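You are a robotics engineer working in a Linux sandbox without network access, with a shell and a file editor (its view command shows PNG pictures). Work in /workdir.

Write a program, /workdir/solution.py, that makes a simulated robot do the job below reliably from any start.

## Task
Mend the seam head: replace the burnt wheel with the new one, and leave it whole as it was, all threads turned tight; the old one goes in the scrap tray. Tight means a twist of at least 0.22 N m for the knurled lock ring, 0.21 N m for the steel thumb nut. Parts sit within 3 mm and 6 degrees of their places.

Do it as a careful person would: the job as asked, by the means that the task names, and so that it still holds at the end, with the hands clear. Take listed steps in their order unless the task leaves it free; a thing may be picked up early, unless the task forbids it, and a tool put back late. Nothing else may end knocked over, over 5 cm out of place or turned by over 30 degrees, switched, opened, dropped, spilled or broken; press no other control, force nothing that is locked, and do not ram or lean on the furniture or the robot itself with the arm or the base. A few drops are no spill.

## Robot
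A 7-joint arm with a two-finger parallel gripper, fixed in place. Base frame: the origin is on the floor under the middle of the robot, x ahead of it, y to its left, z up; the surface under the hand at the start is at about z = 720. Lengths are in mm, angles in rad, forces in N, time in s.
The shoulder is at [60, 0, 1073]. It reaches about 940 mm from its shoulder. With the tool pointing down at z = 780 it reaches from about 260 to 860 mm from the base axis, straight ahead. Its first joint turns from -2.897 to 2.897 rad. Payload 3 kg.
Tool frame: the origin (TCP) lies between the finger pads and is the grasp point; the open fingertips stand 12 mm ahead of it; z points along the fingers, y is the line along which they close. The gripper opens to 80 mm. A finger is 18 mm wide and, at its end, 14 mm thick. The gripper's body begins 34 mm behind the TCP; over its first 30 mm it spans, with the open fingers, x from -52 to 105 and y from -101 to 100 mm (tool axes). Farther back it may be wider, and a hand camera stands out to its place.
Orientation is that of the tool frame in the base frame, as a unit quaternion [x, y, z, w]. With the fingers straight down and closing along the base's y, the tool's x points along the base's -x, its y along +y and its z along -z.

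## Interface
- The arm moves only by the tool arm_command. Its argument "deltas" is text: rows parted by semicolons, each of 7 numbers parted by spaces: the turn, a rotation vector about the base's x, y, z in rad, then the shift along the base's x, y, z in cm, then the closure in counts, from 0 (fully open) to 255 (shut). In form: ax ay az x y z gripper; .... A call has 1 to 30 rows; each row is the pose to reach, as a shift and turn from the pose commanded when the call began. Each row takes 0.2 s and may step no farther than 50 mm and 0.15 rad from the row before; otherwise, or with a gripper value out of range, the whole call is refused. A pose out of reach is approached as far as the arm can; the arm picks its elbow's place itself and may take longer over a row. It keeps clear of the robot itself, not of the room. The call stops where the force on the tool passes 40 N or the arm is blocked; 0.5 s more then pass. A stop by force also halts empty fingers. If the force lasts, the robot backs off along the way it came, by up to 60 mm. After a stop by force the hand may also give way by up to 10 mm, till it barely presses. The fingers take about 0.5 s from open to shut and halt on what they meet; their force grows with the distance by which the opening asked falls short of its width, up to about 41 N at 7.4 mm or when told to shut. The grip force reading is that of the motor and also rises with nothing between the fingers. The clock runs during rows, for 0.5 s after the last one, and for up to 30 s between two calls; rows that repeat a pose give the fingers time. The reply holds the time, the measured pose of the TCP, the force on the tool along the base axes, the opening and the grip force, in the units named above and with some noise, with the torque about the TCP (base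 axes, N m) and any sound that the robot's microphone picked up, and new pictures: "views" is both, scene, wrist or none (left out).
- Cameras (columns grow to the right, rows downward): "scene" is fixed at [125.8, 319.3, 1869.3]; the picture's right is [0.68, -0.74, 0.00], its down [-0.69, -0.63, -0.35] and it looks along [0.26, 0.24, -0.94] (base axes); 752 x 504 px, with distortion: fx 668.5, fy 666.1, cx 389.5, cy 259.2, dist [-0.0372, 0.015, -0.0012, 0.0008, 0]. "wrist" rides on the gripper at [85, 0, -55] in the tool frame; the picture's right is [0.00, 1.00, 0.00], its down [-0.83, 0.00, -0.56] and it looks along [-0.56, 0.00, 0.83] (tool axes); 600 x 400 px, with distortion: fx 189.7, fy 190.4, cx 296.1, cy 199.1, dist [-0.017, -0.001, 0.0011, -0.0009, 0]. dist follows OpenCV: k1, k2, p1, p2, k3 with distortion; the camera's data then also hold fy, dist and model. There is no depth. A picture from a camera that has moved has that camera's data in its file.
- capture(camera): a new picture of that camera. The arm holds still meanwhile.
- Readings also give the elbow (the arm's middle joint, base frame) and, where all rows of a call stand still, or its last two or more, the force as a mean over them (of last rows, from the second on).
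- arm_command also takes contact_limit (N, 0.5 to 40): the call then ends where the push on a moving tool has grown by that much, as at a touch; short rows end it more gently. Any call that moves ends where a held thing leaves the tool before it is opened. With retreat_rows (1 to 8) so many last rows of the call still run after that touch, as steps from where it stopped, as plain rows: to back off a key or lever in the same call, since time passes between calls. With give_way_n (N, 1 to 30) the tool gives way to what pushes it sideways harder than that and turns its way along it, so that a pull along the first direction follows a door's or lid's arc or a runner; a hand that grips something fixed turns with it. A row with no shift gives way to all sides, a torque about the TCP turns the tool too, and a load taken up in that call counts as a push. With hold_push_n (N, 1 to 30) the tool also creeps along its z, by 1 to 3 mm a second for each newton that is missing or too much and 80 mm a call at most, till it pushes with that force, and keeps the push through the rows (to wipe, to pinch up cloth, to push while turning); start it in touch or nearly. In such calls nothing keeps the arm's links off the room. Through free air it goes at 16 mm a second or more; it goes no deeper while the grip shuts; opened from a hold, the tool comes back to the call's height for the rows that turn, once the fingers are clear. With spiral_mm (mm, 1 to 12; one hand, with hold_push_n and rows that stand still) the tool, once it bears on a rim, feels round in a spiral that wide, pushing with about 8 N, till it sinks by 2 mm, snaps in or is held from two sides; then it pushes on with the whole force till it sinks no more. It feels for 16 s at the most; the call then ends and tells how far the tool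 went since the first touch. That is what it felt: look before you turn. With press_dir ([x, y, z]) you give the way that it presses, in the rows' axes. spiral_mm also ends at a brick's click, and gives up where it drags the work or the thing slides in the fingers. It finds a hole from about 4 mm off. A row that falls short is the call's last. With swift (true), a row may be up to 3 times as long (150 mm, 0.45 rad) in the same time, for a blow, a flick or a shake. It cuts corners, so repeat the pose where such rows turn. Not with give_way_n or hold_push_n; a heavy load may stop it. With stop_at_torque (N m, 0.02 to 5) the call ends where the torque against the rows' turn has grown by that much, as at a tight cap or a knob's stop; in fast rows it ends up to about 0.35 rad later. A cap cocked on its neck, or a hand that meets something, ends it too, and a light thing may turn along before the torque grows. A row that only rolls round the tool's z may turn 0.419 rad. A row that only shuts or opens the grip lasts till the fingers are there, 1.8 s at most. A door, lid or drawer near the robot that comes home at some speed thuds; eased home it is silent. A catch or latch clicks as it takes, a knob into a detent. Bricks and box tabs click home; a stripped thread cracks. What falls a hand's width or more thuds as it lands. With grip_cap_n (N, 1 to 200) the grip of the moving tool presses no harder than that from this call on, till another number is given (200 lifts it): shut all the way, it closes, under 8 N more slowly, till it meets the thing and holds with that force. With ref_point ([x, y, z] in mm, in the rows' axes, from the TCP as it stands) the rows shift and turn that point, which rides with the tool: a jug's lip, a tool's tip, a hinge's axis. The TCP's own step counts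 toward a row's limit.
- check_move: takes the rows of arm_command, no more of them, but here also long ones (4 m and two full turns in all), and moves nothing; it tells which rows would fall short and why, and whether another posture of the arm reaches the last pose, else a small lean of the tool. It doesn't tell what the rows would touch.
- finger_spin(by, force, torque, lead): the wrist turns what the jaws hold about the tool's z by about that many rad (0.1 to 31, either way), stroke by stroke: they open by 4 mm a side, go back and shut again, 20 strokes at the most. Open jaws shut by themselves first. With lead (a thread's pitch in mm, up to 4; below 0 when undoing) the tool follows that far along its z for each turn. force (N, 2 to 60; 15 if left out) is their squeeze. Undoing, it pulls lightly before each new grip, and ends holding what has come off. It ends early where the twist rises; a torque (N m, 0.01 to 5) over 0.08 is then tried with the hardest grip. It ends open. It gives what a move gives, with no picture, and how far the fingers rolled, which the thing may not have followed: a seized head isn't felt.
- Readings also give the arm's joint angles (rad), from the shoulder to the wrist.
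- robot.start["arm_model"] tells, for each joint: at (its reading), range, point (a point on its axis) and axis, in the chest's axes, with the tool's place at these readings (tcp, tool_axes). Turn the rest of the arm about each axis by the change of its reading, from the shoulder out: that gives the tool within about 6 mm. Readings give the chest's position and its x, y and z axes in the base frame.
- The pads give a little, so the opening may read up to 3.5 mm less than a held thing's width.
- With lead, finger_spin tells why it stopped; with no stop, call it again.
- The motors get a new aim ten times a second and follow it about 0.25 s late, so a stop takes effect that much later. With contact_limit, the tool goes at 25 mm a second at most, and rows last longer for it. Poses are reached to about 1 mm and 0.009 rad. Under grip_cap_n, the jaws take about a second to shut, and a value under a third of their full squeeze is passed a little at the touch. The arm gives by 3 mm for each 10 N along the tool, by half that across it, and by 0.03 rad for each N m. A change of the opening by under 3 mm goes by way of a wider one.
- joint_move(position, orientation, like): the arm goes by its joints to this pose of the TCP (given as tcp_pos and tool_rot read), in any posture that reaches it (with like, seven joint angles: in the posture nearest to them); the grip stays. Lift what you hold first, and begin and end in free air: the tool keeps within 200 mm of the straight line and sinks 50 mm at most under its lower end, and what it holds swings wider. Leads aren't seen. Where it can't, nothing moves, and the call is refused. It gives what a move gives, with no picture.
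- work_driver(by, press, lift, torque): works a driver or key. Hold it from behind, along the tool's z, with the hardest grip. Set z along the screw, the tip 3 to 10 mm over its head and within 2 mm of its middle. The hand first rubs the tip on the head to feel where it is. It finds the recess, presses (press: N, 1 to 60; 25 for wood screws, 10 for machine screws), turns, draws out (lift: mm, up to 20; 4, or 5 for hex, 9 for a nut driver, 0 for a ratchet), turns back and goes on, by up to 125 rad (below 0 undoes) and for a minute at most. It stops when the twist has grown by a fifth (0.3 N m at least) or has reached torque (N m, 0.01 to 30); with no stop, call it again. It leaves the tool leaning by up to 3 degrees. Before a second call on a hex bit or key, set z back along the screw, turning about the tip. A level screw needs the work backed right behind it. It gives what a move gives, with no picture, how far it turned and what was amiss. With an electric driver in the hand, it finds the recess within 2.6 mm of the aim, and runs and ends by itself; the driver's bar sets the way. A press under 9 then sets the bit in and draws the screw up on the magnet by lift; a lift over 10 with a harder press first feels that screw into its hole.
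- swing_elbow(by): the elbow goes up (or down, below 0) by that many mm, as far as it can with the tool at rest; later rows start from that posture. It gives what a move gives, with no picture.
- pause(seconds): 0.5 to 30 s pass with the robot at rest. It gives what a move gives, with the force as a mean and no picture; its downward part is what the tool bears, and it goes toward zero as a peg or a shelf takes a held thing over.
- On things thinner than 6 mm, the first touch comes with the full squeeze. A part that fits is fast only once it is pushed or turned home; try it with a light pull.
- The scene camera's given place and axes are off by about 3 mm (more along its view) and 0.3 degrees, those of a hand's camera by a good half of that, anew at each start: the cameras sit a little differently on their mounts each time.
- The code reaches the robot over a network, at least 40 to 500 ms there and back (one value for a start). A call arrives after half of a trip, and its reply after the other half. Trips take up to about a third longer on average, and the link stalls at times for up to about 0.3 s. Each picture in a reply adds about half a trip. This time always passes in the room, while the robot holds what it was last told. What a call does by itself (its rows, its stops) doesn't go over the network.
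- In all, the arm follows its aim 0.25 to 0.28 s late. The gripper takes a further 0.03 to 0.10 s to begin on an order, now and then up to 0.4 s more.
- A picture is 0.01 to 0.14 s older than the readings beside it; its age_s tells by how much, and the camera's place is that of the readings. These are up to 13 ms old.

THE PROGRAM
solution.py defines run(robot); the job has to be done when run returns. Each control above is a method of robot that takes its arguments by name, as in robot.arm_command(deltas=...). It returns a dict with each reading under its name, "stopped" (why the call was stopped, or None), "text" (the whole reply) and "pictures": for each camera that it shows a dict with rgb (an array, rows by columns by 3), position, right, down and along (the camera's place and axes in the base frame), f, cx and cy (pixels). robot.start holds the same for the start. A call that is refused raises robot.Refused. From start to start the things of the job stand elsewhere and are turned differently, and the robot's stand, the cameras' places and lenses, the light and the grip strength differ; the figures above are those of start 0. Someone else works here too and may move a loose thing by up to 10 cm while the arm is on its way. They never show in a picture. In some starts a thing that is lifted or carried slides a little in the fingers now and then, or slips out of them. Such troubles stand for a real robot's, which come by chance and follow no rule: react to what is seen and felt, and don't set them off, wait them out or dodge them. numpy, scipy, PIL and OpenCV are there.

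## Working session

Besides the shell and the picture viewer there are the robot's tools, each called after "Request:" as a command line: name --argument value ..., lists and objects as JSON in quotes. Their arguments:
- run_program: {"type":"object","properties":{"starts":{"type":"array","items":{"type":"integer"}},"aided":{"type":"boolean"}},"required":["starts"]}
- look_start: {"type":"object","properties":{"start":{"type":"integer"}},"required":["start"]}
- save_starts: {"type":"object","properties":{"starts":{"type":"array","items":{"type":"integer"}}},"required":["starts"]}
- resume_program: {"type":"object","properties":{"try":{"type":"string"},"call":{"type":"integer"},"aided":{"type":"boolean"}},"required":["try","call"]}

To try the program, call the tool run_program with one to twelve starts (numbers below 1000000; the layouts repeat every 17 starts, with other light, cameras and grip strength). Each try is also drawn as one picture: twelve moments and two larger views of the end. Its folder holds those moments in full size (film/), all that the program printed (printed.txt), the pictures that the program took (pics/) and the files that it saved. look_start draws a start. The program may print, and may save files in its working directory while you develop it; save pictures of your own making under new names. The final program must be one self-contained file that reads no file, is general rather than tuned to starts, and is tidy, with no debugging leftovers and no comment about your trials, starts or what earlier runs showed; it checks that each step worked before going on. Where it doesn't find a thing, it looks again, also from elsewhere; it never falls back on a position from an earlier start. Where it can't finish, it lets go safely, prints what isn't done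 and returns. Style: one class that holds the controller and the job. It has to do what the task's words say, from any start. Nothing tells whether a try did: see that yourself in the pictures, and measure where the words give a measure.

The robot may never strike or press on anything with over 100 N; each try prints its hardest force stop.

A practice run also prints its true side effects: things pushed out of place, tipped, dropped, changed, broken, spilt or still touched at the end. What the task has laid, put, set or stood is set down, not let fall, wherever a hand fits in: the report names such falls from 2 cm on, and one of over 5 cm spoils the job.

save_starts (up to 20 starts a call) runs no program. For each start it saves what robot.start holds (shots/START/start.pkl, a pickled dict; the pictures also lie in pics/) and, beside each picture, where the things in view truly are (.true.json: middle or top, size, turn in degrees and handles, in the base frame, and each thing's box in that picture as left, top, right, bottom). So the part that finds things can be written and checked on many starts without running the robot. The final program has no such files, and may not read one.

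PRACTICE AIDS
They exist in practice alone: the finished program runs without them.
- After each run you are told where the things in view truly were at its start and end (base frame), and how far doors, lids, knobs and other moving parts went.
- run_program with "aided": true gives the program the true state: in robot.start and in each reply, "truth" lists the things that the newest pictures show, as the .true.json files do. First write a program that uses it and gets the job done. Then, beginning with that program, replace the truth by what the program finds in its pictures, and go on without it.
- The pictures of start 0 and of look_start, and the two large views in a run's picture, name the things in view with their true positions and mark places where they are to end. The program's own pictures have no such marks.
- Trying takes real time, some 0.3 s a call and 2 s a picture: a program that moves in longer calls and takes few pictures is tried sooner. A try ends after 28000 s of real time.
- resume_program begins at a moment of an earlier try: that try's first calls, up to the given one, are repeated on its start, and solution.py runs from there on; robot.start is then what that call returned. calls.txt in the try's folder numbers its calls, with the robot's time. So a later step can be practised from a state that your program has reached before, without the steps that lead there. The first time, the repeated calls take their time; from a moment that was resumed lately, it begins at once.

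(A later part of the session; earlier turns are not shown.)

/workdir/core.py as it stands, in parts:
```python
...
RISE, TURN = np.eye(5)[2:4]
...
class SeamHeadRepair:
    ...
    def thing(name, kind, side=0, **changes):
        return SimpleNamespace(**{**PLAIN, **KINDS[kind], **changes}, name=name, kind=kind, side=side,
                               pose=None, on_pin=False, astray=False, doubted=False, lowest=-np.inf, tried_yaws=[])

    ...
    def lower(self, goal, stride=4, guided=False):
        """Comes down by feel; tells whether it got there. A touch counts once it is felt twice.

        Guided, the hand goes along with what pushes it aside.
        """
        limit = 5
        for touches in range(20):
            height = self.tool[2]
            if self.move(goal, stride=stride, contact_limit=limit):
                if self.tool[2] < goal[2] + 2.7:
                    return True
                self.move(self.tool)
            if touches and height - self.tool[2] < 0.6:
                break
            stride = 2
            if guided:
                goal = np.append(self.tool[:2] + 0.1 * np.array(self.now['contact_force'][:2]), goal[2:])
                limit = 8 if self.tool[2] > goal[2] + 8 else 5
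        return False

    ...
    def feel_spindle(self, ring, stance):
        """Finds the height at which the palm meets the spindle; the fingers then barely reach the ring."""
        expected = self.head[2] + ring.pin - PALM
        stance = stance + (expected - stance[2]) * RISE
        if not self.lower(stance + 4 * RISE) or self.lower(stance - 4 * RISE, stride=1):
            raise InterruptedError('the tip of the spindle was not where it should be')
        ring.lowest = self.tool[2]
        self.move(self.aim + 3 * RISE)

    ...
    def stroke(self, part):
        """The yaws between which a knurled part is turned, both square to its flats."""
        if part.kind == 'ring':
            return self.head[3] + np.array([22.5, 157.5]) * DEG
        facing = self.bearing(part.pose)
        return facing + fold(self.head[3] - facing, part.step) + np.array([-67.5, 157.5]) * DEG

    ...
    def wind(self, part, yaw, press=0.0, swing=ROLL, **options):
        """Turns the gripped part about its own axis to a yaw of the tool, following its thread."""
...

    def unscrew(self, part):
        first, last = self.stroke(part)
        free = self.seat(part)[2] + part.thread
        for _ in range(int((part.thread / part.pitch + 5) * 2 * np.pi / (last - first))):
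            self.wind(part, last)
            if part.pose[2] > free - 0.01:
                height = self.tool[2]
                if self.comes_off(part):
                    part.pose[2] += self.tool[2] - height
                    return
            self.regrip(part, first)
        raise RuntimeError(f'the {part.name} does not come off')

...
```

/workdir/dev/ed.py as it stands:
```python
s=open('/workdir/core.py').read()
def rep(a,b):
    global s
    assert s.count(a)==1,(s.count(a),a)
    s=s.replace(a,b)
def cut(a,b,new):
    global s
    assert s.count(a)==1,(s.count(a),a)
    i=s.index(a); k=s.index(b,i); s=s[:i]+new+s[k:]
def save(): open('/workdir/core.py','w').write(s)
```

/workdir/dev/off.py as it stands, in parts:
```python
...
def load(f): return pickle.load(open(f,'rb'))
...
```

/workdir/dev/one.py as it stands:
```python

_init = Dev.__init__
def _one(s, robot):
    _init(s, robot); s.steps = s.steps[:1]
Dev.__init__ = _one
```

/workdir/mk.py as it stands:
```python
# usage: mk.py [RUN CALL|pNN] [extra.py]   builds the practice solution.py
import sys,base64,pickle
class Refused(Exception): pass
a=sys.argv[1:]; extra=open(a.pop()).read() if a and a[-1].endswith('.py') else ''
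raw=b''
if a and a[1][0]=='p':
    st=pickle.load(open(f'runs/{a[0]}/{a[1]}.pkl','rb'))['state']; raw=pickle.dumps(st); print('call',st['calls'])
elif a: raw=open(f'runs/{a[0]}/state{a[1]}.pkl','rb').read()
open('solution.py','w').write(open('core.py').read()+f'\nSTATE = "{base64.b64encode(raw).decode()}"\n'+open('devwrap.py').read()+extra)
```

Request:
resume_program --try "025_start26" --call 502 --aided true

```text
start 26: the program ran to its end; ended at 1083 s after 137 calls; force stops 4, the hardest at 40 N; side effects: none; picture: runs/026_start26/film.png
truly, at the start (base frame, mm): new wheel middle [652.0, 299.0, 731.0], turned 140.0 degrees; clamp flange middle [700.0, 100.0, 808.0], turned -90.0 degrees; water swivel middle [700.0, 100.0, 854.0], turned -90.0 degrees; bearing bridge middle [700.0, 100.0, 873.0], turned -90.0 degrees; knurled lock ring middle [700.0, 100.0, 831.0], turned -90.0 degrees; steel thumb nut middle [700.0, 185.0, 888.0], turned -90.0 degrees; steel thumb nut middle [700.0, 15.0, 888.0], turned -90.0 degrees; burnt wheel middle [700.0, 100.0, 791.0], turned -90.0 degrees; scrap tray top [556.0, -59.0, 724.0], turned -125.0 degrees
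truly, at the end (base frame, mm): new wheel middle [700.0, 100.0, 791.0], turned -179.0 degrees; clamp flange middle [700.0, 100.0, 808.0], turned -90.0 degrees; water swivel middle [700.0, 100.0, 854.0], turned 157.0 degrees; bearing bridge middle [439.0, 121.0, 726.0], turned -89.0 degrees; knurled lock ring middle [700.0, 100.0, 831.0], turned -42.0 degrees; steel thumb nut middle [521.0, 99.0, 729.0], turned -68.0 degrees; steel thumb nut middle [540.0, 180.0, 729.0], turned -68.0 degrees; burnt wheel middle [556.0, -59.0, 735.0], turned -112.0 degrees; scrap tray top [556.0, -59.0, 724.0], turned -125.0 degrees; scrap tray middle [556.0, -59.0, 732.0], turned -125.0 degrees; leaflet middle [962.0, 348.0, 853.0], turned -72.0 degrees
The seam head is mended.
```

```bash
cd /workdir && grep -E "=====|!!!|LOCATE water|GRIP|LYING|PLACES|REFUSED|MOVED|SLIDE|HELD|leant|close_on/jaws|set_down/jaws" runs/026_start26/log.txt | sed 's/  */ /g; s/\[ /[/g; s/, /,/g' | cut -c1-200; echo; grep -E "force on the tool (pass|rea)|blocked|40 N" runs/025_start26/log.txt runs/025_start20/log.txt | sed 's/  */ /g; s/\[ /[/g; s/, /,/g' | cut -c1-330
```

```text
===== water swivel fit call 502 t 906.3 22:12:02
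 MOVED 503 steel thumb nut [540. 180. 729.] tilt 0 yaw -68.0 from [521. 99. 729.] tcp [702.2 97.8 940.9]
 MOVED 503 scrap tray [556. -59. 732.] tilt 0 yaw -125.0 from [556. -59. 724.] tcp [702.2 97.8 940.9]
 PLACES [653.59 195.25 721.13 -0. ] [647.53 193.23 734.13 -0.01]
 LYING water swivel [653.59 195.25 721.13 -0. ] 0.38 [659.09 194.75 731.13] [-0.02 0.01 1. ] tilt 1 err [339.09 -88.25 -4.87] yaw -24.0 tilt 109
 LYING water swivel [647.53 193.23 734.13 -0.01] 0.35 [665.53 197.23 749.75] [0.04 0.94 0.34] tilt 70 err [345.53 -85.77 13.75] yaw -24.0 tilt 109
 PLACES [319.44 284.1 721.13 -0. ] [439.44 26.1 721.13 -0. ] [653.59 193.75 721.13 -0. ] [647.53 189.23 734.13 -0.01] [421.44 200.1 721.13 -0. ]
 LYING water swivel [319.44 284.1 721.13 -0. ] 0.58 [320.94 282.1 736.75] [-0.26 0.9 0.35] tilt 69 err [0.94 -0.9 0.75] yaw -24.0 tilt 109
545 958.6 /take_tipped/close_on/jaws [318.7 282.1 787.7 -53.7 24.9] e [-3.7 2. 0.5 0.1 -0.1] F [0.1,-0.9,0.4] Tz -0.01 w 48.2 0.1
547 962.6 /take_tipped/close_on/jaws [320.6 281.3 742.5 -53.5 24.9] e [-1.8 1.2 0.3 0.3 -0.1] F [0.6,-0.8,0.1] Tz 0.0 w 31.7 41.1
 HELD 548 water swivel [-1.48 -0.08 5.38] tilt 108 yaw 26.0
559 979.9 park/set_down/jaws [600.7 263.4 743.3 89.9 49.8] e [-0.7 -0.6 -0.1 0. 0. ] F [-0.2,-0.3,0.0] Tz -0.01 w 47.9 0.0
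 MOVED 560 water swivel [607. 247. 736.] tilt 90 yaw 162.0 from [608. 260. 738.] tcp [601.2 262.6 939.5]
 PLACES [609.73 246.19 721.13 -0.01] [255.73 528.19 721.13 -0.01] [735.38 196.34 721.13 -0.01] [725.53 195.23 734.13 -0.01]
 LYING water swivel [609.73 246.19 721.13 -0.01] 0.58 [607.73 246.19 736.13] [0.31 0.95 0. ] tilt 90 err [0.73 -0.81 0.13] yaw 18.0 tilt 90
586 1011.7 /take_tipped/close_on/jaws [607.4 251.9 784.1 72.1 50.1] e [-1.8 1.3 -0.9 0.2 0.1] F [-0.5,-0.4,0.0] Tz -0.03 w 47.7 0.0
588 1015.8 /take_tipped/close_on/jaws [608.2 248.7 739.2 72.1 50.1] e [-1. -1.9 -0.8 0.2 0.1] F [-0.7,1.5,0.3] Tz 0.03 w 30.9 41.4
 SLIDE 589 water swivel [-1.38 -0.33 3.34] tilt 90 yaw 162.0
599 1029.1 park/set_down/jaws [600.6 356.1 738. 90. -24.7] e [0. -0.2 0.1 0.3 0.2] F [-0.6,0.3,-0.2] Tz 0.03 w 48.1 0.1
 PLACES [600.81 361.63 721.13 -0.01] [598.96 359.78 721.13 -0.01] [252.81 700.63 721.13 -0.01] [646.53 202.23 734.13 -0.01] [255.81 526.63 721.13 -0.01]
 LYING water swivel [600.81 361.63 721.13 -0.01] 0.82 [600.81 360.13 734.13] [0.02 -0.09 1. ] tilt 6 err [-0.19 -0.87 2.13] yaw 23.0 tilt 0
 LOCATE water swivel True [601.18 359.94 721.13 -0.01] err [0.18 -1.06 1.13] yaw 22.5 tilt 0
625 1058.4 pick_up/close_on/jaws [601.5 361.7 784.2 89.9 -0. ] e [0.7 1.6 -2.9 0.4 -0. ] F [0.4,1.1,0.1] Tz -0.01 w 48.0 0.1
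627 1062.6 pick_up/close_on/jaws [600.7 360.7 736.6 89.9 -0. ] e [-0.5 0.8 -0.5 0.4 -0. ] F [0.6,-0.5,-0.2] Tz 0.01 w 31.3 41.2
 SLIDE 628 water swivel [-0.8 -0.29 4.9 ] tilt 0 yaw 157.0
 GRIP water swivel True 0.88 [0.99 -0.44 15.2 ] 90.4 0.0 err [0.09 -1.58 1.4 ] yaw 21.9 tilt 0
!!! The seam head is mended.

runs/025_start26/log.txt:148 299.4 take_off/unscrew/wind [700.2 99.9 851.1 144.4 0.1] e [0.6 1.4 1.5 -12.8 0.1] F [3.8,2.0,-0.2] Tz -0.01 w 15.5 40.8 stopped in row 6: the force on the tool passed its limit at 40 N (the readings are from after the stop); the commanded pose is now the measured one
runs/025_start26/log.txt:156 312.4 take_off/unscrew/wind [700.2 96.8 855. 93.4 0.1] e [-1. -0.7 4.3 -63.8 0.1] F [0.4,0.1,5.4] Tz -0.03 w 11.8 41.2 stopped in row 7: the force on the tool passed its limit at 40 N (the readings are from after the stop); the commanded pose is now the measured one
runs/025_start26/log.txt:158 315.4 egrip/pinch/close_on/lower [699.5 98.2 847.7 48.2 0.1] e [-0.9 -0.9 -1.9 -0.2 0.1] F [-0.2,-0.9,1.2] Tz 0.0 w 54.0 0.0 stopped in row 1: the force on the tool passed its limit at 40 N (the readings are from after the stop); the commanded pose is now the measured one
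runs/025_start26/log.txt:368 651.8 fit/lower [698.3 100. 812.9 185.1 45.1] e [-0.9 0.6 11.6 -0.1 -0.1] F [-0.1,0.5,-6.0] Tz 0.01 w 45.5 40.7 stopped in row 5: the force on the tool passed its limit at 40 N (the readings are from after the stop); the commanded pose is now the measured one
runs/025_start20/log.txt:149 317.6 take_off/unscrew/regrip [649.8 249.7 851.4 65.9 -0.2] e [-0.6 -0.4 -0.4 41.3 -0.2] F [0.5,-0.2,0.2] Tz 0.01 w 16.3 0.2 stopped in row 1: the force on the tool passed its limit at 40 N (the readings are from after the stop); the commanded pose is now the measured one
```

```bash
cd /workdir && ./lg 025_start26 136 164 190; echo; ./lg 025_start20 138 154 190; echo; n=$(grep -n "tip of the spindle" runs/025_start31/log.txt | head -1 | cut -d: -f1); sed -n "$((n-5)),$((n+12))p" runs/025_start31/log.txt | sed 's/  */ /g; s/\[ /[/g; s/, /,/g' | cut -c1-190
```

```text
136 281.7 take_off/travel [701.8 98. 942. 22.1 0. ] e [1.4 -1.1 0.9 -0.1 0. ] F [0.4,-0.1,0.6] Tz 0.0 w 54.4 0.0 q [-0.101,0.457,0.283,1.799,-0.157,0.908,-0.136]
137 282.5 take_off/travel [701. 96.4 912. 22.1 0.1] e [0.6 -2.7 0.9 -0.1 0.1] F [-0.5,-0.2,0.7] Tz -0.03 w 54.4 0.2 q [-0.096,0.499,0.271,1.817,-0.171,0.85,-0.129]
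138 286.1 ake_off/feel_spindle/lower [700.1 98.4 852. 22.1 0.1] e [-0.3 -0.7 -1.1 -0.1 0.1] F [-0.4,0.5,0.4] Tz 0.0 w 54.4 0.1
139 288.2 ake_off/feel_spindle/lower [700.2 99.2 847.9 22.1 -0. ] e [-0.2 0.1 2.8 -0.1 -0. ] F [0.3,-0.3,0.8] Tz 0.02 w 54.4 0.0 ST 8
140 289.4 ake_off/feel_spindle/lower [701.1 99.4 847.9 22.1 0. ] e [0.7 0.3 2.8 -0.1 0. ] F [-0.3,0.0,0.0] Tz 0.01 w 54.4 0.0 ST 2
141 290.2 take_off/feel_spindle [700.8 99.3 851.2 22.1 0.1] e [-0.3 -0.1 0.3 0. 0.1] F [0.0,0.0,0.0] Tz -0.01 w 54.4 0.2
142 290.9 e_off/pinch/close_on/lower [700.4 100. 849.5 22.1 0.1] e [0. 0.9 0.6 -0.1 0.1] F [0.1,-0.4,0.1] Tz 0.0 w 54.4 0.0
143 292.4 ke_off/pinch/close_on/jaws [700.5 100.1 849.8 22.4 -0. ] e [0.1 1. 0.9 0.2 -0. ] F [1.1,3.5,-0.6] Tz 0.21 w 40.3 40.7
144 293.8 take_off/unscrew/wind [699.7 99.6 850.7 53.6 0.1] e [0.1 1.2 0.3 -103.6 0.1] F [-0.7,-1.9,0.7] Tz 0.21 w 15.8 40.7 ST 4: the held thing left the tool; the commanded pose is now the
145 295.2 take_off/unscrew/regrip [700.7 98.5 852. 52.1 0.1] e [0.3 -0.6 0.5 -1.5 0.1] F [-0.3,0.3,0.1] Tz -0.05 w 53.3 0.1
146 296.0 egrip/pinch/close_on/lower [701.3 98.9 849.6 52.1 0.1] e [0.9 -0.2 0.6 -1.5 0.1] F [0.0,0.6,0.2] Tz 0.02 w 53.3 0.1
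147 297.4 regrip/pinch/close_on/jaws [700. 100. 849.2 52. -0.1] e [-0.4 0.9 0.2 -1.6 -0.1] F [-4.2,2.4,0.2] Tz -0.06 w 42.8 40.8
148 299.4 take_off/unscrew/wind [700.2 99.9 851.1 144.4 0.1] e [0.6 1.4 1.5 -12.8 0.1] F [3.8,2.0,-0.2] Tz -0.01 w 15.5 40.8 ST 6
149 301.3 take_off/unscrew/regrip [699.9 99. 852.1 54.1 -0.1] e [-0.5 -0.1 0.4 -0.3 -0.1] F [-0.9,0.2,0.2] Tz 0.0 w 53.7 0.0
150 302.1 egrip/pinch/close_on/lower [699.5 99. 848.3 54.4 -0.1] e [-0.9 -0.1 -0.9 0. -0.1] F [0.2,-0.7,-0.3] Tz 0.0 w 53.7 0.1
151 303.6 regrip/pinch/close_on/jaws [699.3 98.7 848.7 54.5 0.1] e [-1.1 -0.4 -0.5 0.2 0.1] F [-0.7,0.5,0.1] Tz 0.03 w 40.2 40.6
152 305.4 take_off/unscrew/wind [701.4 99.4 849. 157.2 0.3] e [0.4 1.3 -0.1 -0.1 0.3] F [9.6,3.7,-0.2] Tz 0.03 w 40.2 41.1
153 308.4 take_off/unscrew/regrip [699.4 98.2 853.1 21.5 0.2] e [-1. -0.9 1.1 -0.7 0.2] F [0.3,-0.2,0.0] Tz -0.02 w 53.9 0.1
154 309.1 egrip/pinch/close_on/lower [699.7 97.7 850.2 22.1 0.4] e [-0.7 -1.4 0.7 -0. 0.4] F [0.1,-0.2,0.2] Tz -0.01 w 53.9 0.1
155 310.6 regrip/pinch/close_on/jaws [698.7 99.6 850.1 22.3 0.2] e [-1.7 0.5 0.6 0.1 0.2] F [0.5,2.8,1.0] Tz 0.03 w 40.1 41.0
156 312.4 take_off/unscrew/wind [700.2 96.8 855. 93.4 0.1] e [-1. -0.7 4.3 -63.8 0.1] F [0.4,0.1,5.4] Tz -0.03 w 11.8 41.2 ST 7
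157 314.4 take_off/unscrew/regrip [698.8 97.8 849.2 47.8 0.1] e [-1.6 -1.3 -2.9 -0.6 0.1] F [0.4,0.1,0.5] Tz 0.0 w 54.0 0.0
158 315.4 egrip/pinch/close_on/lower [699.5 98.2 847.7 48.2 0.1] e [-0.9 -0.9 -1.9 -0.2 0.1] F [-0.2,-0.9,1.2] Tz 0.0 w 54.0 0.0 ST 1
159 316.3 egrip/pinch/close_on/lower [700.8 99. 849.3 48.3 0.1] e [0.4 -0.1 -0.3 -0.1 0.1] F [0.3,-0.5,0.1] Tz 0.03 w 54.0 0.1
160 317.3 regrip/pinch/close_on/jaws [700. 99.6 849.5 48.3 0.3] e [-0.4 0.5 -0.1 -0.1 0.3] F [-2.1,1.6,0.5] Tz 0.0 w 40.1 40.8
161 319.1 take_off/unscrew/wind [700.3 99.7 849.9 157.7 0. ] e [0.3 1.1 -0.1 0.5 0. ] F [0.2,5.6,0.2] Tz -0.01 w 40.3 40.5
162 322.1 take_off/unscrew/regrip [701.4 99.8 852.7 22.4 -0.1] e [1. 0.7 0.3 -0.4 -0.1] F [0.5,0.4,0.9] Tz 0.02 w 54.4 0.0
163 322.9 egrip/pinch/close_on/lower [701.2 99.5 850. 23. -0. ] e [0.8 0.4 0.1 0.2 -0. ] F [0.2,0.6,-0.2] Tz 0.03 w 54.4 0.0
164 323.9 regrip/pinch/close_on/jaws [700.5 100.3 849.8 23. 0.1] e [0.1 1.2 -0.1 0.2 0.1] F [-1.9,0.8,1.6] Tz 0.0 w 40.0 41.2

138 301.2 ake_off/feel_spindle/lower [650.2 251. 852.7 22.4 0. ] e [-0.3 0.7 -0.1 -0.2 0. ] F [-0.5,-0.2,-0.4] Tz 0.04 w 54.2 0.2
139 303.4 ake_off/feel_spindle/lower [650.4 251.3 847.8 22.4 0. ] e [-0.1 1. 3. -0.2 0. ] F [1.1,0.2,0.1] Tz -0.01 w 54.2 0.1 ST 8
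140 304.7 ake_off/feel_spindle/lower [650.5 251.2 847.8 22.4 0.1] e [0. 0.9 3. -0.2 0.1] F [-0.1,-0.2,0.7] Tz 0.0 w 54.2 0.0 ST 2
141 305.6 take_off/feel_spindle [650.7 251.1 851.6 22.4 0. ] e [0.2 -0.1 0.8 0. -0.1] F [-0.9,0.8,0.3] Tz 0.0 w 54.2 0.0
142 306.4 e_off/pinch/close_on/lower [650.2 249.7 849.3 22.8 0. ] e [-0.3 -0.6 0.5 0.2 0. ] F [-0.1,0.2,0.7] Tz 0.01 w 54.2 0.0
143 308.0 ke_off/pinch/close_on/jaws [650.1 250.1 849.3 22.7 0. ] e [-0.4 -0.2 0.5 0.1 0. ] F [-0.5,-0.1,0.0] Tz -0.06 w 40.0 41.4
144 310.3 take_off/unscrew/wind [650.5 249.7 850.5 157.9 -0.2] e [-0.4 -0.4 0.6 0.2 -0.2] F [-1.7,-2.0,-0.4] Tz -0.05 w 40.0 40.4
145 312.9 take_off/unscrew/regrip [650.8 250.7 852.9 22.7 -0.2] e [0.4 0.6 1.3 -0.1 -0.2] F [0.3,0.0,0.4] Tz 0.01 w 53.9 0.0
146 313.8 egrip/pinch/close_on/lower [650.2 250.5 850.3 23.2 -0.2] e [-0.2 0.4 1.2 0.3 -0.2] F [-0.1,-0.2,-0.4] Tz -0.03 w 53.9 0.0
147 315.3 regrip/pinch/close_on/jaws [650.5 250.2 850.4 23.1 -0.2] e [0.1 0.1 1.3 0.2 -0.2] F [0.0,0.4,0.2] Tz -0.04 w 40.0 40.8
148 316.9 take_off/unscrew/wind [650.2 250.1 851.8 69.6 -0.1] e [-0.1 -0. 0.8 -88. -0.1] F [-1.2,-0.5,3.1] Tz 0.3 w 15.7 41.0 ST 5: the held thing left the tool; the commanded pose is now th
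149 317.6 take_off/unscrew/regrip [649.8 249.7 851.4 65.9 -0.2] e [-0.6 -0.4 -0.4 41.3 -0.2] F [0.5,-0.2,0.2] Tz 0.01 w 16.3 0.2 ST 1
150 319.0 regrip/pinch/close_on/jaws [649.8 249.7 851.3 65.9 -0.2] e [0. 0. -0.1 0. 0. ] F [-0.5,0.4,-0.9] Tz -0.02 w 54.0 0.0
151 320.8 egrip/pinch/close_on/lower [650.4 250.6 849.9 24.5 -0. ] e [-0. 0.5 0.6 -0.2 -0. ] F [0.4,-0.6,0.2] Tz 0.02 w 54.0 0.1
152 322.4 regrip/pinch/close_on/jaws [650.3 250.3 849.8 24.6 0.2] e [-0.1 0.2 0.5 -0. 0.2] F [1.6,-2.6,-0.6] Tz 0.01 w 40.0 40.8
153 324.7 take_off/unscrew/wind [649.7 250.3 850.8 157.7 -0.1] e [-0.7 0.4 0.4 0.1 -0.1] F [-3.5,-0.2,1.1] Tz -0.05 w 40.0 41.0
154 327.1 take_off/unscrew/regrip [650.9 250.4 853. 22.4 -0.1] e [0.7 0.3 0.9 -0.4 -0.1] F [0.4,-0.1,0.9] Tz -0.02 w 54.0 0.0

136 316.9 take_off/travel [700.3 49.9 940.1 22.1 0.1] e [0.8 0.2 -1.3 -0.4 0.1] F [0.0,0.8,-0.5] Tz 0.01 w 54.2 0.1 q [-0.405,0.487,0.539,1.824,-0.311,0.918,-0.112]
137 318.0 take_off/travel [699.7 50.1 911.5 22.3 0.1] e [0.2 0.4 0.1 -0.3 0.1] F [0.0,0.6,1.1] Tz -0.02 w 54.2 0.1 q [-0.389,0.529,0.517,1.838,-0.34,0.862,-0.094]
138 321.9 ake_off/feel_spindle/lower [699.2 50.8 853.1 22.3 0.2] e [-0.3 1.1 -0.3 -0.3 0.2] F [-0.3,-0.8,0.4] Tz 0.02 w 54.2 0.1
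139 324.6 ake_off/feel_spindle/lower [699.8 50.2 847.8 22.3 0. ] e [0.3 0.5 2.4 -0.3 0. ] F [-0.1,0.5,0.4] Tz -0.02 w 54.2 0.2 stopped in row 8: the force on the tool ch
140 325.9 ake_off/feel_spindle/lower [699.8 50.1 847.8 22.3 0.1] e [0.3 0.4 2.4 -0.3 0.1] F [1.9,0.1,3.4] Tz 0.0 w 54.2 0.0
!!! Trying again: the tip of the spindle was not where it should be.
141 327.6 take_off/travel/rise [698.9 49.2 940.8 22.3 0.1] e [-0.6 -0.5 -0.6 -0.3 0.1] F [0.1,0.2,-0.4] Tz -0.02 w 54.2 0.1 q [-0.393,0.476,0.52,1.831,-0.288,0.913,-0.131]
143 329.1 take_off/travel [699.2 50. 911.3 22.3 0.1] e [-0.3 0.3 -0.1 -0.3 0.1] F [0.7,0.7,0.7] Tz -0.02 w 54.2 0.1 q [-0.374,0.522,0.496,1.843,-0.318,0.859,-0.112]
144 333.0 ake_off/feel_spindle/lower [699.3 49.9 853.4 22.3 0.1] e [-0.2 0.2 0. -0.3 0.1] F [0.6,-0.2,-0.3] Tz -0.01 w 54.2 0.0
145 335.5 ake_off/feel_spindle/lower [699.6 49.6 847.9 22.3 -0. ] e [0.1 -0.1 2.5 -0.3 -0. ] F [1.1,-0.8,-0.1] Tz 0.02 w 54.2 0.0 stopped in row 8: the force on the tool ch
146 337.0 ake_off/feel_spindle/lower [699.5 49.6 847.9 22.8 -0.1] e [0. -0.1 2.5 0.3 -0.1] F [0.8,0.0,0.1] Tz -0.02 w 54.2 0.0 stopped in row 2: the force on the tool ch
147 338.1 take_off/feel_spindle [699.6 49.4 850.4 22.8 0.1] e [0.1 -0.2 -0.5 0. 0.1] F [0.0,0.1,0.8] Tz 0.01 w 54.2 0.1
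148 339.2 e_off/pinch/close_on/lower [699.3 50.4 848.7 22.3 0.1] e [-0.2 0.7 -0.2 -0.3 0.1] F [-0.7,-0.2,0.4] Tz -0.01 w 54.2 0.1
149 340.5 ke_off/pinch/close_on/jaws [699.5 49.6 849. 22.3 0.1] e [0. -0.1 0.1 -0.3 0.1] F [-0.3,-1.1,-0.1] Tz -0.02 w 40.4 38.1
150 343.0 take_off/unscrew/wind [700.4 49.9 850.3 157.5 0.3] e [0.9 0.2 0.7 -0. 0.3] F [3.0,-1.1,0.8] Tz -0.03 w 40.4 38.7
151 346.4 take_off/unscrew/regrip [699.4 50.6 852.5 22. 0.3] e [-0.3 0.8 0.8 -0.5 0.3] F [0.2,0.0,-0.6] Tz 0.04 w 54.3 0.1
152 347.5 egrip/pinch/close_on/lower [699.7 50.4 849.6 22.3 0.3] e [0. 0.6 0.4 -0.3 0.3] F [-0.3,0.3,0.4] Tz -0.01 w 54.3 0.1
153 349.3 regrip/pinch/close_on/jaws [699.6 50. 849.5 22.3 0.3] e [-0.1 0.2 0.3 -0.3 0.3] F [0.0,-0.2,-0.5] Tz 0.02 w 40.1 37.7
```

```bash
cd /workdir && grep -HE "wind .*(left the tool|passed its limit)" runs/02[245]*/log.txt | sed 's/runs.//; s/.log.txt//; s/  */ /g; s/\[ /[/g; s/, /,/g' | cut -c1-150; echo; grep -HE "passed its limit" runs/02[245]*/log.txt | grep -v wind | sed 's/runs.//; s/.log.txt//; s/  */ /g; s/\[ /[/g; s/, /,/g; s/stopped in.*limit//' | cut -c1-170
```

```text
022_start0:157 333.6 take_off/unscrew/wind [564.8 565.6 851.2 184.6 0. ] e [-0.3 0.2 1. -17.9 0. ] F [-0.2,-0.6,0.3] Tz -0.06 w 15.5 41.5 stopped in r
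024_start2:148 344.9 take_off/unscrew/wind [649.9 -0.5 854.5 104.5 -0.1] e [-0.4 -0.4 3.9 -53. -0.1] F [-0.1,0.2,-0.5] Tz -0.06 w 11.8 33.9 stopped in
025_start17:147 337.8 take_off/unscrew/wind [563.6 565.2 851.5 194.4 -0.1] e [-0.8 -0.4 1.3 -8.3 -0.1] F [0.4,-6.0,2.3] Tz 0.23 w 15.6 41.0 stopped in
025_start20:148 316.9 take_off/unscrew/wind [650.2 250.1 851.8 69.6 -0.1] e [-0.1 -0. 0.8 -88. -0.1] F [-1.2,-0.5,3.1] Tz 0.3 w 15.7 41.0 stopped in r
025_start21:148 309.5 take_off/unscrew/wind [699.5 0.6 852.6 145.9 0.1] e [-0.4 -0.1 2.2 -11.6 0.1] F [-5.4,-5.9,5.6] Tz 0.29 w 15.5 36.4 stopped in r
025_start26:144 293.8 take_off/unscrew/wind [699.7 99.6 850.7 53.6 0.1] e [0.1 1.2 0.3 -103.6 0.1] F [-0.7,-1.9,0.7] Tz 0.21 w 15.8 40.7 stopped in ro
025_start26:148 299.4 take_off/unscrew/wind [700.2 99.9 851.1 144.4 0.1] e [0.6 1.4 1.5 -12.8 0.1] F [3.8,2.0,-0.2] Tz -0.01 w 15.5 40.8 stopped in ro
025_start26:156 312.4 take_off/unscrew/wind [700.2 96.8 855. 93.4 0.1] e [-1. -0.7 4.3 -63.8 0.1] F [0.4,0.1,5.4] Tz -0.03 w 11.8 41.2 stopped in row 

022_start6:260 507.5 take_off/lift [648.5 150.1 875.2 179.7 43.8] e [0.4 -0.5 -37.5 -0.3 -1.2] F [-2.3,0.7,-10.6] Tz 0.14 w 11.8 35.8  at 58 N (the readings are from afte
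025_start20:149 317.6 take_off/unscrew/regrip [649.8 249.7 851.4 65.9 -0.2] e [-0.6 -0.4 -0.4 41.3 -0.2] F [0.5,-0.2,0.2] Tz 0.01 w 16.3 0.2  at 40 N (the readings are fr
025_start26:158 315.4 egrip/pinch/close_on/lower [699.5 98.2 847.7 48.2 0.1] e [-0.9 -0.9 -1.9 -0.2 0.1] F [-0.2,-0.9,1.2] Tz 0.0 w 54.0 0.0  at 40 N (the readings are fr
025_start26:368 651.8 fit/lower [698.3 100. 812.9 185.1 45.1] e [-0.9 0.6 11.6 -0.1 -0.1] F [-0.1,0.5,-6.0] Tz 0.01 w 45.5 40.7  at 40 N (the readings are from after the 
```

```bash
cd /workdir && cat > /tmp/e.py <<'E'
exec(open('/workdir/dev/ed.py').read())
rep("self.lower(stance - 4 * RISE, stride=1):","self.lower(stance - 7 * RISE, stride=1):")
rep('''    def unscrew(self, part):
''','''    def unscrew(self, part):
        """Turns the part off its thread. Fingers that barely reach it are kept from riding up."""
''')
rep("            self.wind(part, last)\n","            self.wind(part, last, press=np.interp(self.tool[2], part.lowest + np.array([0, 2, 3, 5]), [0, 2, 2, 0]))\n")
rep("lowest=-np.inf","lowest=0.0")
save()
E
python /tmp/e.py; grep "=====" runs/025_start26/log.txt | sed -n 5p;  python mk.py 025_start26 $(grep "=====" runs/025_start26/log.txt | sed -n 5p | sed 's/.*call \([0-9]*\).*/\1/') dev/one.py
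```

```text
===== knurled lock ring park call 133 t 278.3 21:28:51
```

```bash
cd /workdir && cat > /tmp/e.py <<'E'
exec(open('/workdir/dev/ed.py').read())
cut("    def unscrew(self, part):","                height = self.tool[2]\n                if self.comes_off",'''    def unscrew(self, part):
        """Turns the part off its thread. Fingers that barely reach the ring are kept from riding up."""
        first, last = self.stroke(part)
        seat = self.seat(part)[2]
        for _ in range(int((part.thread / part.pitch + 5) * 2 * np.pi / (last - first))):
            shallow = self.tool[2] - part.lowest - (part.pose[2] - seat) / 2 if part.kind == 'ring' else 0
            self.wind(part, last, press=np.clip(shallow, 0, 2))
            if part.pose[2] > seat + part.thread - 0.01:
''')
rep("lowest=0.0","lowest=-np.inf")
save()
E
python /tmp/e.py; python mk.py 025_start26 133 dev/one.py
```

```text
(no output)
```

Request:
resume_program --try "025_start26" --call 133 --aided true

```text
start 26: the program ran to its end; ended at 416 s after 67 calls; force stops 0; side effects: none; picture: runs/027_start26/film.png
truly, at the start (base frame, mm): new wheel middle [652.0, 299.0, 731.0], turned 140.0 degrees; clamp flange middle [700.0, 100.0, 808.0], turned -90.0 degrees; water swivel middle [700.0, 100.0, 854.0], turned -90.0 degrees; bearing bridge middle [700.0, 100.0, 873.0], turned -90.0 degrees; knurled lock ring middle [700.0, 100.0, 831.0], turned -90.0 degrees; steel thumb nut middle [700.0, 185.0, 888.0], turned -90.0 degrees; steel thumb nut middle [700.0, 15.0, 888.0], turned -90.0 degrees; burnt wheel middle [700.0, 100.0, 791.0], turned -90.0 degrees; scrap tray top [556.0, -59.0, 724.0], turned -125.0 degrees
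truly, at the end (base frame, mm): new wheel middle [652.0, 299.0, 731.0], turned 140.0 degrees; clamp flange middle [700.0, 100.0, 808.0], turned -90.0 degrees; fibre washer middle [700.0, 100.0, 818.0], turned -90.0 degrees; water swivel middle [541.0, 262.0, 732.0], turned -90.0 degrees; bearing bridge middle [440.0, 122.0, 726.0], turned -90.0 degrees; knurled lock ring middle [561.0, 360.0, 727.0], turned -158.0 degrees; steel thumb nut middle [521.0, 99.0, 729.0], turned -68.0 degrees; steel thumb nut middle [540.0, 180.0, 729.0], turned -68.0 degrees; burnt wheel middle [700.0, 100.0, 791.0], turned -90.0 degrees; scrap tray top [556.0, -59.0, 724.0], turned -125.0 degrees; leaflet middle [962.0, 348.0, 853.0], turned -72.0 degrees
The seam head is mended.
```

```bash
cd /workdir && ./lg 027_start26 139 200 130 | grep -E "wind|comes|feel"
```

```text
139 288.2 ake_off/feel_spindle/lower [700. 99.1 847.8 22.1 -0. ] e [-0.4 0. 5.7 -0.1 -0. ] F [-0.2,0.1,1.3] Tz -0.02 w 54.4 0.0 ST
140 289.4 ake_off/feel_spindle/lower [701.3 99.5 847.8 22.1 0.1] e [0.9 0.4 5.7 -0.1 0.1] F [-0.1,0.0,-0.1] Tz 0.0 w 54.4 0.0 ST 3
141 290.1 take_off/feel_spindle [700.7 99.2 851.2 22.1 0.1] e [-0.6 -0.3 0.4 0. 0. ] F [-0.4,-0.4,-0.4] Tz 0.02 w 54.4 0.1
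144 294.7 take_off/unscrew/wind [699.5 100.2 849.3 157. 0.1] e [0.1 2. 0.9 -0.2 0.1] F [4.6,6.8,1.1] Tz -0.07 w 40.1 40.5
148 302.2 take_off/unscrew/wind [700.3 99.7 849.6 157.3 0.2] e [-0.5 0.8 1. 0.1 0.2] F [5.1,2.8,0.2] Tz -0.05 w 40.3 41.1
152 309.6 take_off/unscrew/wind [701.1 99.4 849.4 157.3 -0. ] e [-0. 0.4 0.5 0.1 -0. ] F [4.5,-0.2,0.3] Tz 0.0 w 40.2 41.0
156 317.0 take_off/unscrew/wind [701. 99.4 850.7 157.2 0.2] e [-0.1 0.2 1.5 -0.1 0.2] F [2.1,2.3,1.7] Tz 0.06 w 40.0 41.0
160 323.5 take_off/unscrew/wind [700.9 99.7 850.6 157. 0. ] e [0.3 0.2 1.1 -0.2 0. ] F [2.4,1.9,1.4] Tz 0.04 w 39.9 41.1
164 330.5 take_off/unscrew/wind [701. 99.5 850.2 157.3 -0. ] e [0.3 -0.1 0.4 0.1 -0. ] F [4.3,1.3,0.3] Tz 0.05 w 40.2 40.9
166 336.8 take_off/unscrew/wind [701.3 99.6 851.1 157.4 -0. ] e [0. 0.2 1. 0.2 -0. ] F [1.3,2.0,3.4] Tz -0.02 w 40.2 40.8
168 343.0 take_off/unscrew/wind [700.9 99.5 850.7 157.2 -0.1] e [-0.1 -0.1 0.4 -0.1 -0.1] F [3.3,2.6,-1.0] Tz 0.0 w 40.2 41.6
170 349.2 take_off/unscrew/wind [701.3 99.6 851.9 157.2 -0. ] e [-0.2 0.2 1.3 -0.1 -0. ] F [0.7,0.1,3.2] Tz 0.05 w 40.2 40.5
172 355.5 take_off/unscrew/wind [700.5 99.6 851.1 157. 0.1] e [-0. -0.2 0.2 -0.2 0.1] F [3.3,3.0,1.4] Tz 0.04 w 40.2 40.9
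174 361.4 take_off/unscrew/wind [700.7 99.6 851.4 157.2 -0. ] e [-0.2 0.1 0.2 -0.1 -0. ] F [-0.1,0.5,0.5] Tz -0.01 w 40.2 40.9
176 367.7 take_off/unscrew/wind [701.1 99.6 851.5 157.3 -0. ] e [0.3 -0.1 0.1 0.1 -0. ] F [5.6,-0.9,-0.1] Tz 0.01 w 40.2 40.8
178 374.0 take_off/unscrew/wind [700.6 99.8 851.7 157. 0.2] e [-0.2 0.1 0. -0.2 0.2] F [2.9,2.0,0.2] Tz 0.04 w 40.1 40.5
180 380.2 take_off/unscrew/wind [701.2 99.4 850.7 157. 0. ] e [0.3 -0.1 -0.2 -0.2 0. ] F [2.5,1.0,2.2] Tz 0.03 w 40.2 40.9
182 386.0 take_off/unscrew/wind [700.7 99.6 852.1 157.2 0.1] e [-0.1 0.1 -0.1 -0.1 0.1] F [3.7,1.9,1.0] Tz 0.0 w 40.2 41.1
184 392.4 take_off/unscrew/wind [700.7 99.4 851.2 157.3 0. ] e [-0.4 -0.1 0.2 0.1 0. ] F [3.5,-0.4,-0.6] Tz -0.02 w 40.2 40.8
185 394.2 take_off/unscrew/comes_off [700.9 99.5 857.3 157.3 0.2] e [-0.2 0. -1.7 0.1 0.2] F [4.7,1.1,-3.0] Tz -0.01 w 40.2 41.4
```

```bash
cd /workdir && python mk.py 025_start25 p09 dev/one.py; python - <<'E'
import pickle
class Refused(Exception): pass
print(pickle.load(open('/workdir/runs/025_start17/p12.pkl','rb'))['state']['calls'])
E
```

```text
call 92
204
```

Request:
resume_program --try "025_start25" --call 92 --aided true

```text
start 25: the program ran to its end; ended at 501 s after 166 calls; force stops 0; side effects: none; picture: runs/028_start25/film.png
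truly, at the start (base frame, mm): new wheel middle [724.0, 179.0, 731.0], turned 104.0 degrees; clamp flange middle [650.0, 0.0, 808.0], turned -90.0 degrees; fibre washer middle [650.0, 0.0, 818.0], turned -90.0 degrees; water swivel middle [650.0, 0.0, 854.0], turned -90.0 degrees; bearing bridge middle [650.0, 0.0, 873.0], turned -90.0 degrees; knurled lock ring middle [650.0, 0.0, 831.0], turned -90.0 degrees; steel thumb nut middle [650.0, 85.0, 888.0], turned -90.0 degrees; steel thumb nut middle [650.0, -85.0, 888.0], turned -90.0 degrees; burnt wheel middle [650.0, 0.0, 791.0], turned -90.0 degrees; scrap tray top [699.0, -302.0, 724.0], turned -55.0 degrees
truly, at the end (base frame, mm): new wheel middle [724.0, 179.0, 731.0], turned 104.0 degrees; clamp flange middle [650.0, 0.0, 808.0], turned -90.0 degrees; fibre washer middle [650.0, 0.0, 818.0], turned -90.0 degrees; water swivel middle [650.0, 0.0, 854.0], turned -90.0 degrees; bearing bridge middle [650.0, 0.0, 873.0], turned -90.0 degrees; knurled lock ring middle [650.0, 0.0, 831.0], turned -90.0 degrees; steel thumb nut middle [490.0, 80.0, 729.0], turned 7.0 degrees; steel thumb nut middle [490.0, -78.0, 729.0], turned -68.0 degrees; burnt wheel middle [650.0, 0.0, 791.0], turned -90.0 degrees; scrap tray top [699.0, -302.0, 724.0], turned -55.0 degrees
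Trying again: the hand met something on its way down to the left thumb nut.
The seam head is mended.
```

```bash
cd /workdir && cat > ev <<'E'
#!/bin/bash
grep -E "=====|!!!|LOCATE|GRIP|LYING|PLACES|REFUSED|MOVED|SLIDE|HELD|leant|limit|close_on/jaws|set_down/jaws|$2zzzz" runs/$1/log.txt | sed 's/  */ /g; s/\[ /[/g; s/, /,/g' | cut -c1-170
E
chmod +x ev; ./ev 028_start25 "close_on/lower|" | grep -v PLACES;  python mk.py 025_start17 p12 dev/one.py
```

```text
===== left thumb nut park call 92 t 241.6 22:27:09
 MOVED 93 steel thumb nut [490. -78. 729.] tilt 0 yaw -68.0 from [580. 4. 729.] tcp [650.3 84.2 940. ]
 MOVED 93 scrap tray [699. -302. 732.] tilt 0 yaw -55.0 from [699. -302. 724.] tcp [650.3 84.2 940. ]
 LYING left thumb nut [577.72 2.66 720.08 -0.38] 0.84 [581.22 5.16 733.41] [-0.44 -0.18 0.88] tilt 29 err [1.22 1.16 4.41] yaw -22.0 tilt 0
115 274.3 /take_tipped/close_on/jaws [578.1 3.7 781. 202.3 50.1] e [1.1 0.3 -1.3 0.2 0.1] F [-0.7,0.0,-0.4] Tz 0.0 w 42.1 0.1
116 277.2 take_tipped/close_on/lower [577.3 2.9 749.5 202.6 50.1] e [0.3 -0.5 12.2 0.4 0.1] F [-1.3,-0.8,0.1] Tz -0.05 w 42.1 0.0 stopped in row 10: the force on the tool
117 278.7 take_tipped/close_on/lower [577.1 3. 749.4 202.6 50.1] e [0.1 -0.4 12.1 0.4 0.1] F [0.4,-0.5,0.2] Tz 0.02 w 42.1 0.1 stopped in row 3: the force on the tool ch
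!!! Trying again: the hand met something on its way down to the left thumb nut.
 LYING left thumb nut [578.22 5.16 720.08 -0.38] 0.85 [578.72 5.66 732.69] [-0.08 -0.27 0.96] tilt 17 err [-1.28 1.66 3.69] yaw -22.0 tilt 0
145 322.4 /take_tipped/close_on/jaws [577.6 6. 782.9 -6.3 -25.2] e [1.4 0.1 -0.2 -0.2 -0.2] F [-0.1,0.0,0.7] Tz 0.02 w 42.1 0.0
146 325.7 take_tipped/close_on/lower [576.6 6. 737.5 -6.3 -25.2] e [0.4 0.1 -0.6 -0.2 -0.2] F [0.5,0.0,-0.5] Tz 0.02 w 42.1 0.0
147 327.0 /take_tipped/close_on/jaws [576.4 6. 737.6 -6.3 -25.2] e [0.2 0.1 -0.5 -0.2 -0.2] F [-1.2,0.3,0.0] Tz 0.0 w 27.3 35.1
 HELD 148 steel thumb nut [-0.47 0.54 9.73] tilt 0 yaw -163.0
 LOCATE right thumb nut True [489.02 -76.76 720.08 -1.18] err [-0.98 1.24 0.08] yaw 0.4 tilt 0
158 344.6 park/set_down/jaws [549.1 -162.1 738.3 89.3 -22.4] e [0.1 0. 0. -0.2 -0.1] F [0.1,-0.1,-0.7] Tz -0.01 w 42.0 0.0
 MOVED 177 steel thumb nut [561. -83. 729.] tilt 0 yaw -69.0 from [549. -158. 729.] tcp [548.2 -159.7 789.5]
 LYING left thumb nut [549.12 -160.02 720.08 0.39] 0.45 [549.62 -158.52 733.19] [-0.41 0.12 0.9 ] tilt 25 err [-11.38 -75.52 4.19] yaw -21.0 tilt 0
 MOVED 178 steel thumb nut [564. -64. 729.] tilt 0 yaw -72.0 from [561. -83. 729.] tcp [548.5 -160.6 941. ]
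 LYING left thumb nut [567.12 -64.02 720.08 0.39] 0.89 [564.12 -63.52 734.19] [-0.37 -0.23 0.9 ] tilt 26 err [0.12 0.48 5.19] yaw -18.0 tilt 0
203 416.4 /take_tipped/close_on/jaws [561.4 -63.3 784.7 12.5 -25. ] e [-0.2 0.8 0.1 0.2 0. ] F [0.0,1.0,0.0] Tz -0.01 w 42.5 0.1
204 419.7 take_tipped/close_on/lower [561.5 -64. 740.2 12.5 -25. ] e [-0.1 0.1 0.6 0.2 0. ] F [0.6,-0.7,0.2] Tz 0.0 w 42.5 0.0
205 421.5 /take_tipped/close_on/jaws [561.5 -63.9 740.2 12.5 -25. ] e [-0.1 0.2 0.6 0.2 0. ] F [0.3,0.2,-0.4] Tz 0.01 w 29.2 34.8
 SLIDE 206 steel thumb nut [2.53 -0.63 11.18] tilt 0 yaw -72.0
 LOCATE right thumb nut False [489.02 -76.76 720.08 -1.18] 
 LOCATE new wheel True [723.13 177.65 720.08 0.24] err [-0.87 -1.35 0.08] yaw -0.3 tilt 0
216 438.5 park/set_down/jaws [489.3 81.2 743.1 89.8 -0.4] e [0. 0. 0. -0.1 -0. ] F [-0.2,0.1,-1.2] Tz 0.0 w 42.2 0.1
 LYING left thumb nut [489.46 75.14 720.08 0.39] 0.84 [487.96 74.64 733.08] [-0.04 0. 1. ] tilt 2 err [-1.04 0.64 4.08] yaw -7.0 tilt 0
 LOCATE left thumb nut True [488.43 74.08 720.08 0.39] err [-0.57 0.08 0.08] yaw 15.2 tilt 0
241 475.4 pick_up/close_on/jaws [487.5 75.1 787.3 90. -0.1] e [-0.5 0.5 -0.3 0.3 -0.1] F [-0.9,-0.2,-0.2] Tz 0.02 w 42.0 0.0
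242 478.8 pick_up/close_on/lower [488.2 73.8 736.9 90. -0.1] e [-0.2 -0.3 -0.7 0.3 -0.1] F [-0.1,0.8,-0.5] Tz 0.0 w 42.0 0.1
243 480.6 pick_up/close_on/jaws [488.2 73.7 736.9 90. -0.1] e [-0.2 -0.4 -0.7 0.3 -0.1] F [-0.2,-0.6,-0.3] Tz 0.0 w 29.0 34.8
 SLIDE 244 steel thumb nut [-0.49 0.26 7.9 ] tilt 0 yaw 7.0
 GRIP left thumb nut True 0.93 [-0.67 0.29 16.4 ] 67.8 -0.1 err [-0.88 0.89 -0.6 ] yaw 15.2 tilt 0
 LOCATE right thumb nut False [489.02 -76.76 720.08 -1.18] 
255 495.2 park/set_down/jaws [489.8 79.7 737. 90. -0.2] e [0.2 -0.1 0. -0. -0.2] F [-0.7,-0.6,-0.2] Tz -0.01 w 42.2 0.1
!!! The seam head is mended.
call 204
```

Request:
resume_program --try "025_start17" --call 204 --aided true

```text
start 17: the program ran to its end; ended at 860 s after 185 calls; force stops 6, the hardest at 43 N; side effects: none; picture: runs/029_start17/film.png
truly, at the start (base frame, mm): new wheel middle [468.0, 423.0, 731.0], turned 7.0 degrees; clamp flange middle [566.0, 566.0, 808.0], turned -45.0 degrees; fibre washer middle [566.0, 566.0, 818.0], turned -45.0 degrees; water swivel middle [566.0, 566.0, 854.0], turned -45.0 degrees; bearing bridge middle [566.0, 566.0, 873.0], turned -45.0 degrees; knurled lock ring middle [566.0, 566.0, 831.0], turned -45.0 degrees; steel thumb nut middle [506.0, 626.0, 888.0], turned -45.0 degrees; steel thumb nut middle [626.0, 506.0, 888.0], turned -45.0 degrees; burnt wheel middle [566.0, 566.0, 791.0], turned -45.0 degrees; scrap tray top [752.0, 429.0, 724.0], turned -84.0 degrees
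truly, at the end (base frame, mm): new wheel middle [468.0, 423.0, 731.0], turned 7.0 degrees; clamp flange middle [566.0, 566.0, 808.0], turned -45.0 degrees; fibre washer middle [566.0, 566.0, 818.0], turned -45.0 degrees; water swivel middle [565.0, 367.0, 732.0], turned -45.0 degrees; bearing bridge middle [297.0, 495.0, 726.0], turned -45.0 degrees; knurled lock ring middle [485.0, 309.0, 727.0], turned -67.0 degrees; steel thumb nut middle [380.0, 608.0, 729.0], turned -22.0 degrees; steel thumb nut middle [397.0, 508.0, 729.0], turned -22.0 degrees; burnt wheel middle [566.0, 566.0, 791.0], turned -45.0 degrees; scrap tray top [752.0, 429.0, 724.0], turned -84.0 degrees; scrap tray middle [752.0, 429.0, 732.0], turned -84.0 degrees
Trying again: the knurled lock ring slipped out.
The seam head is mended.
```

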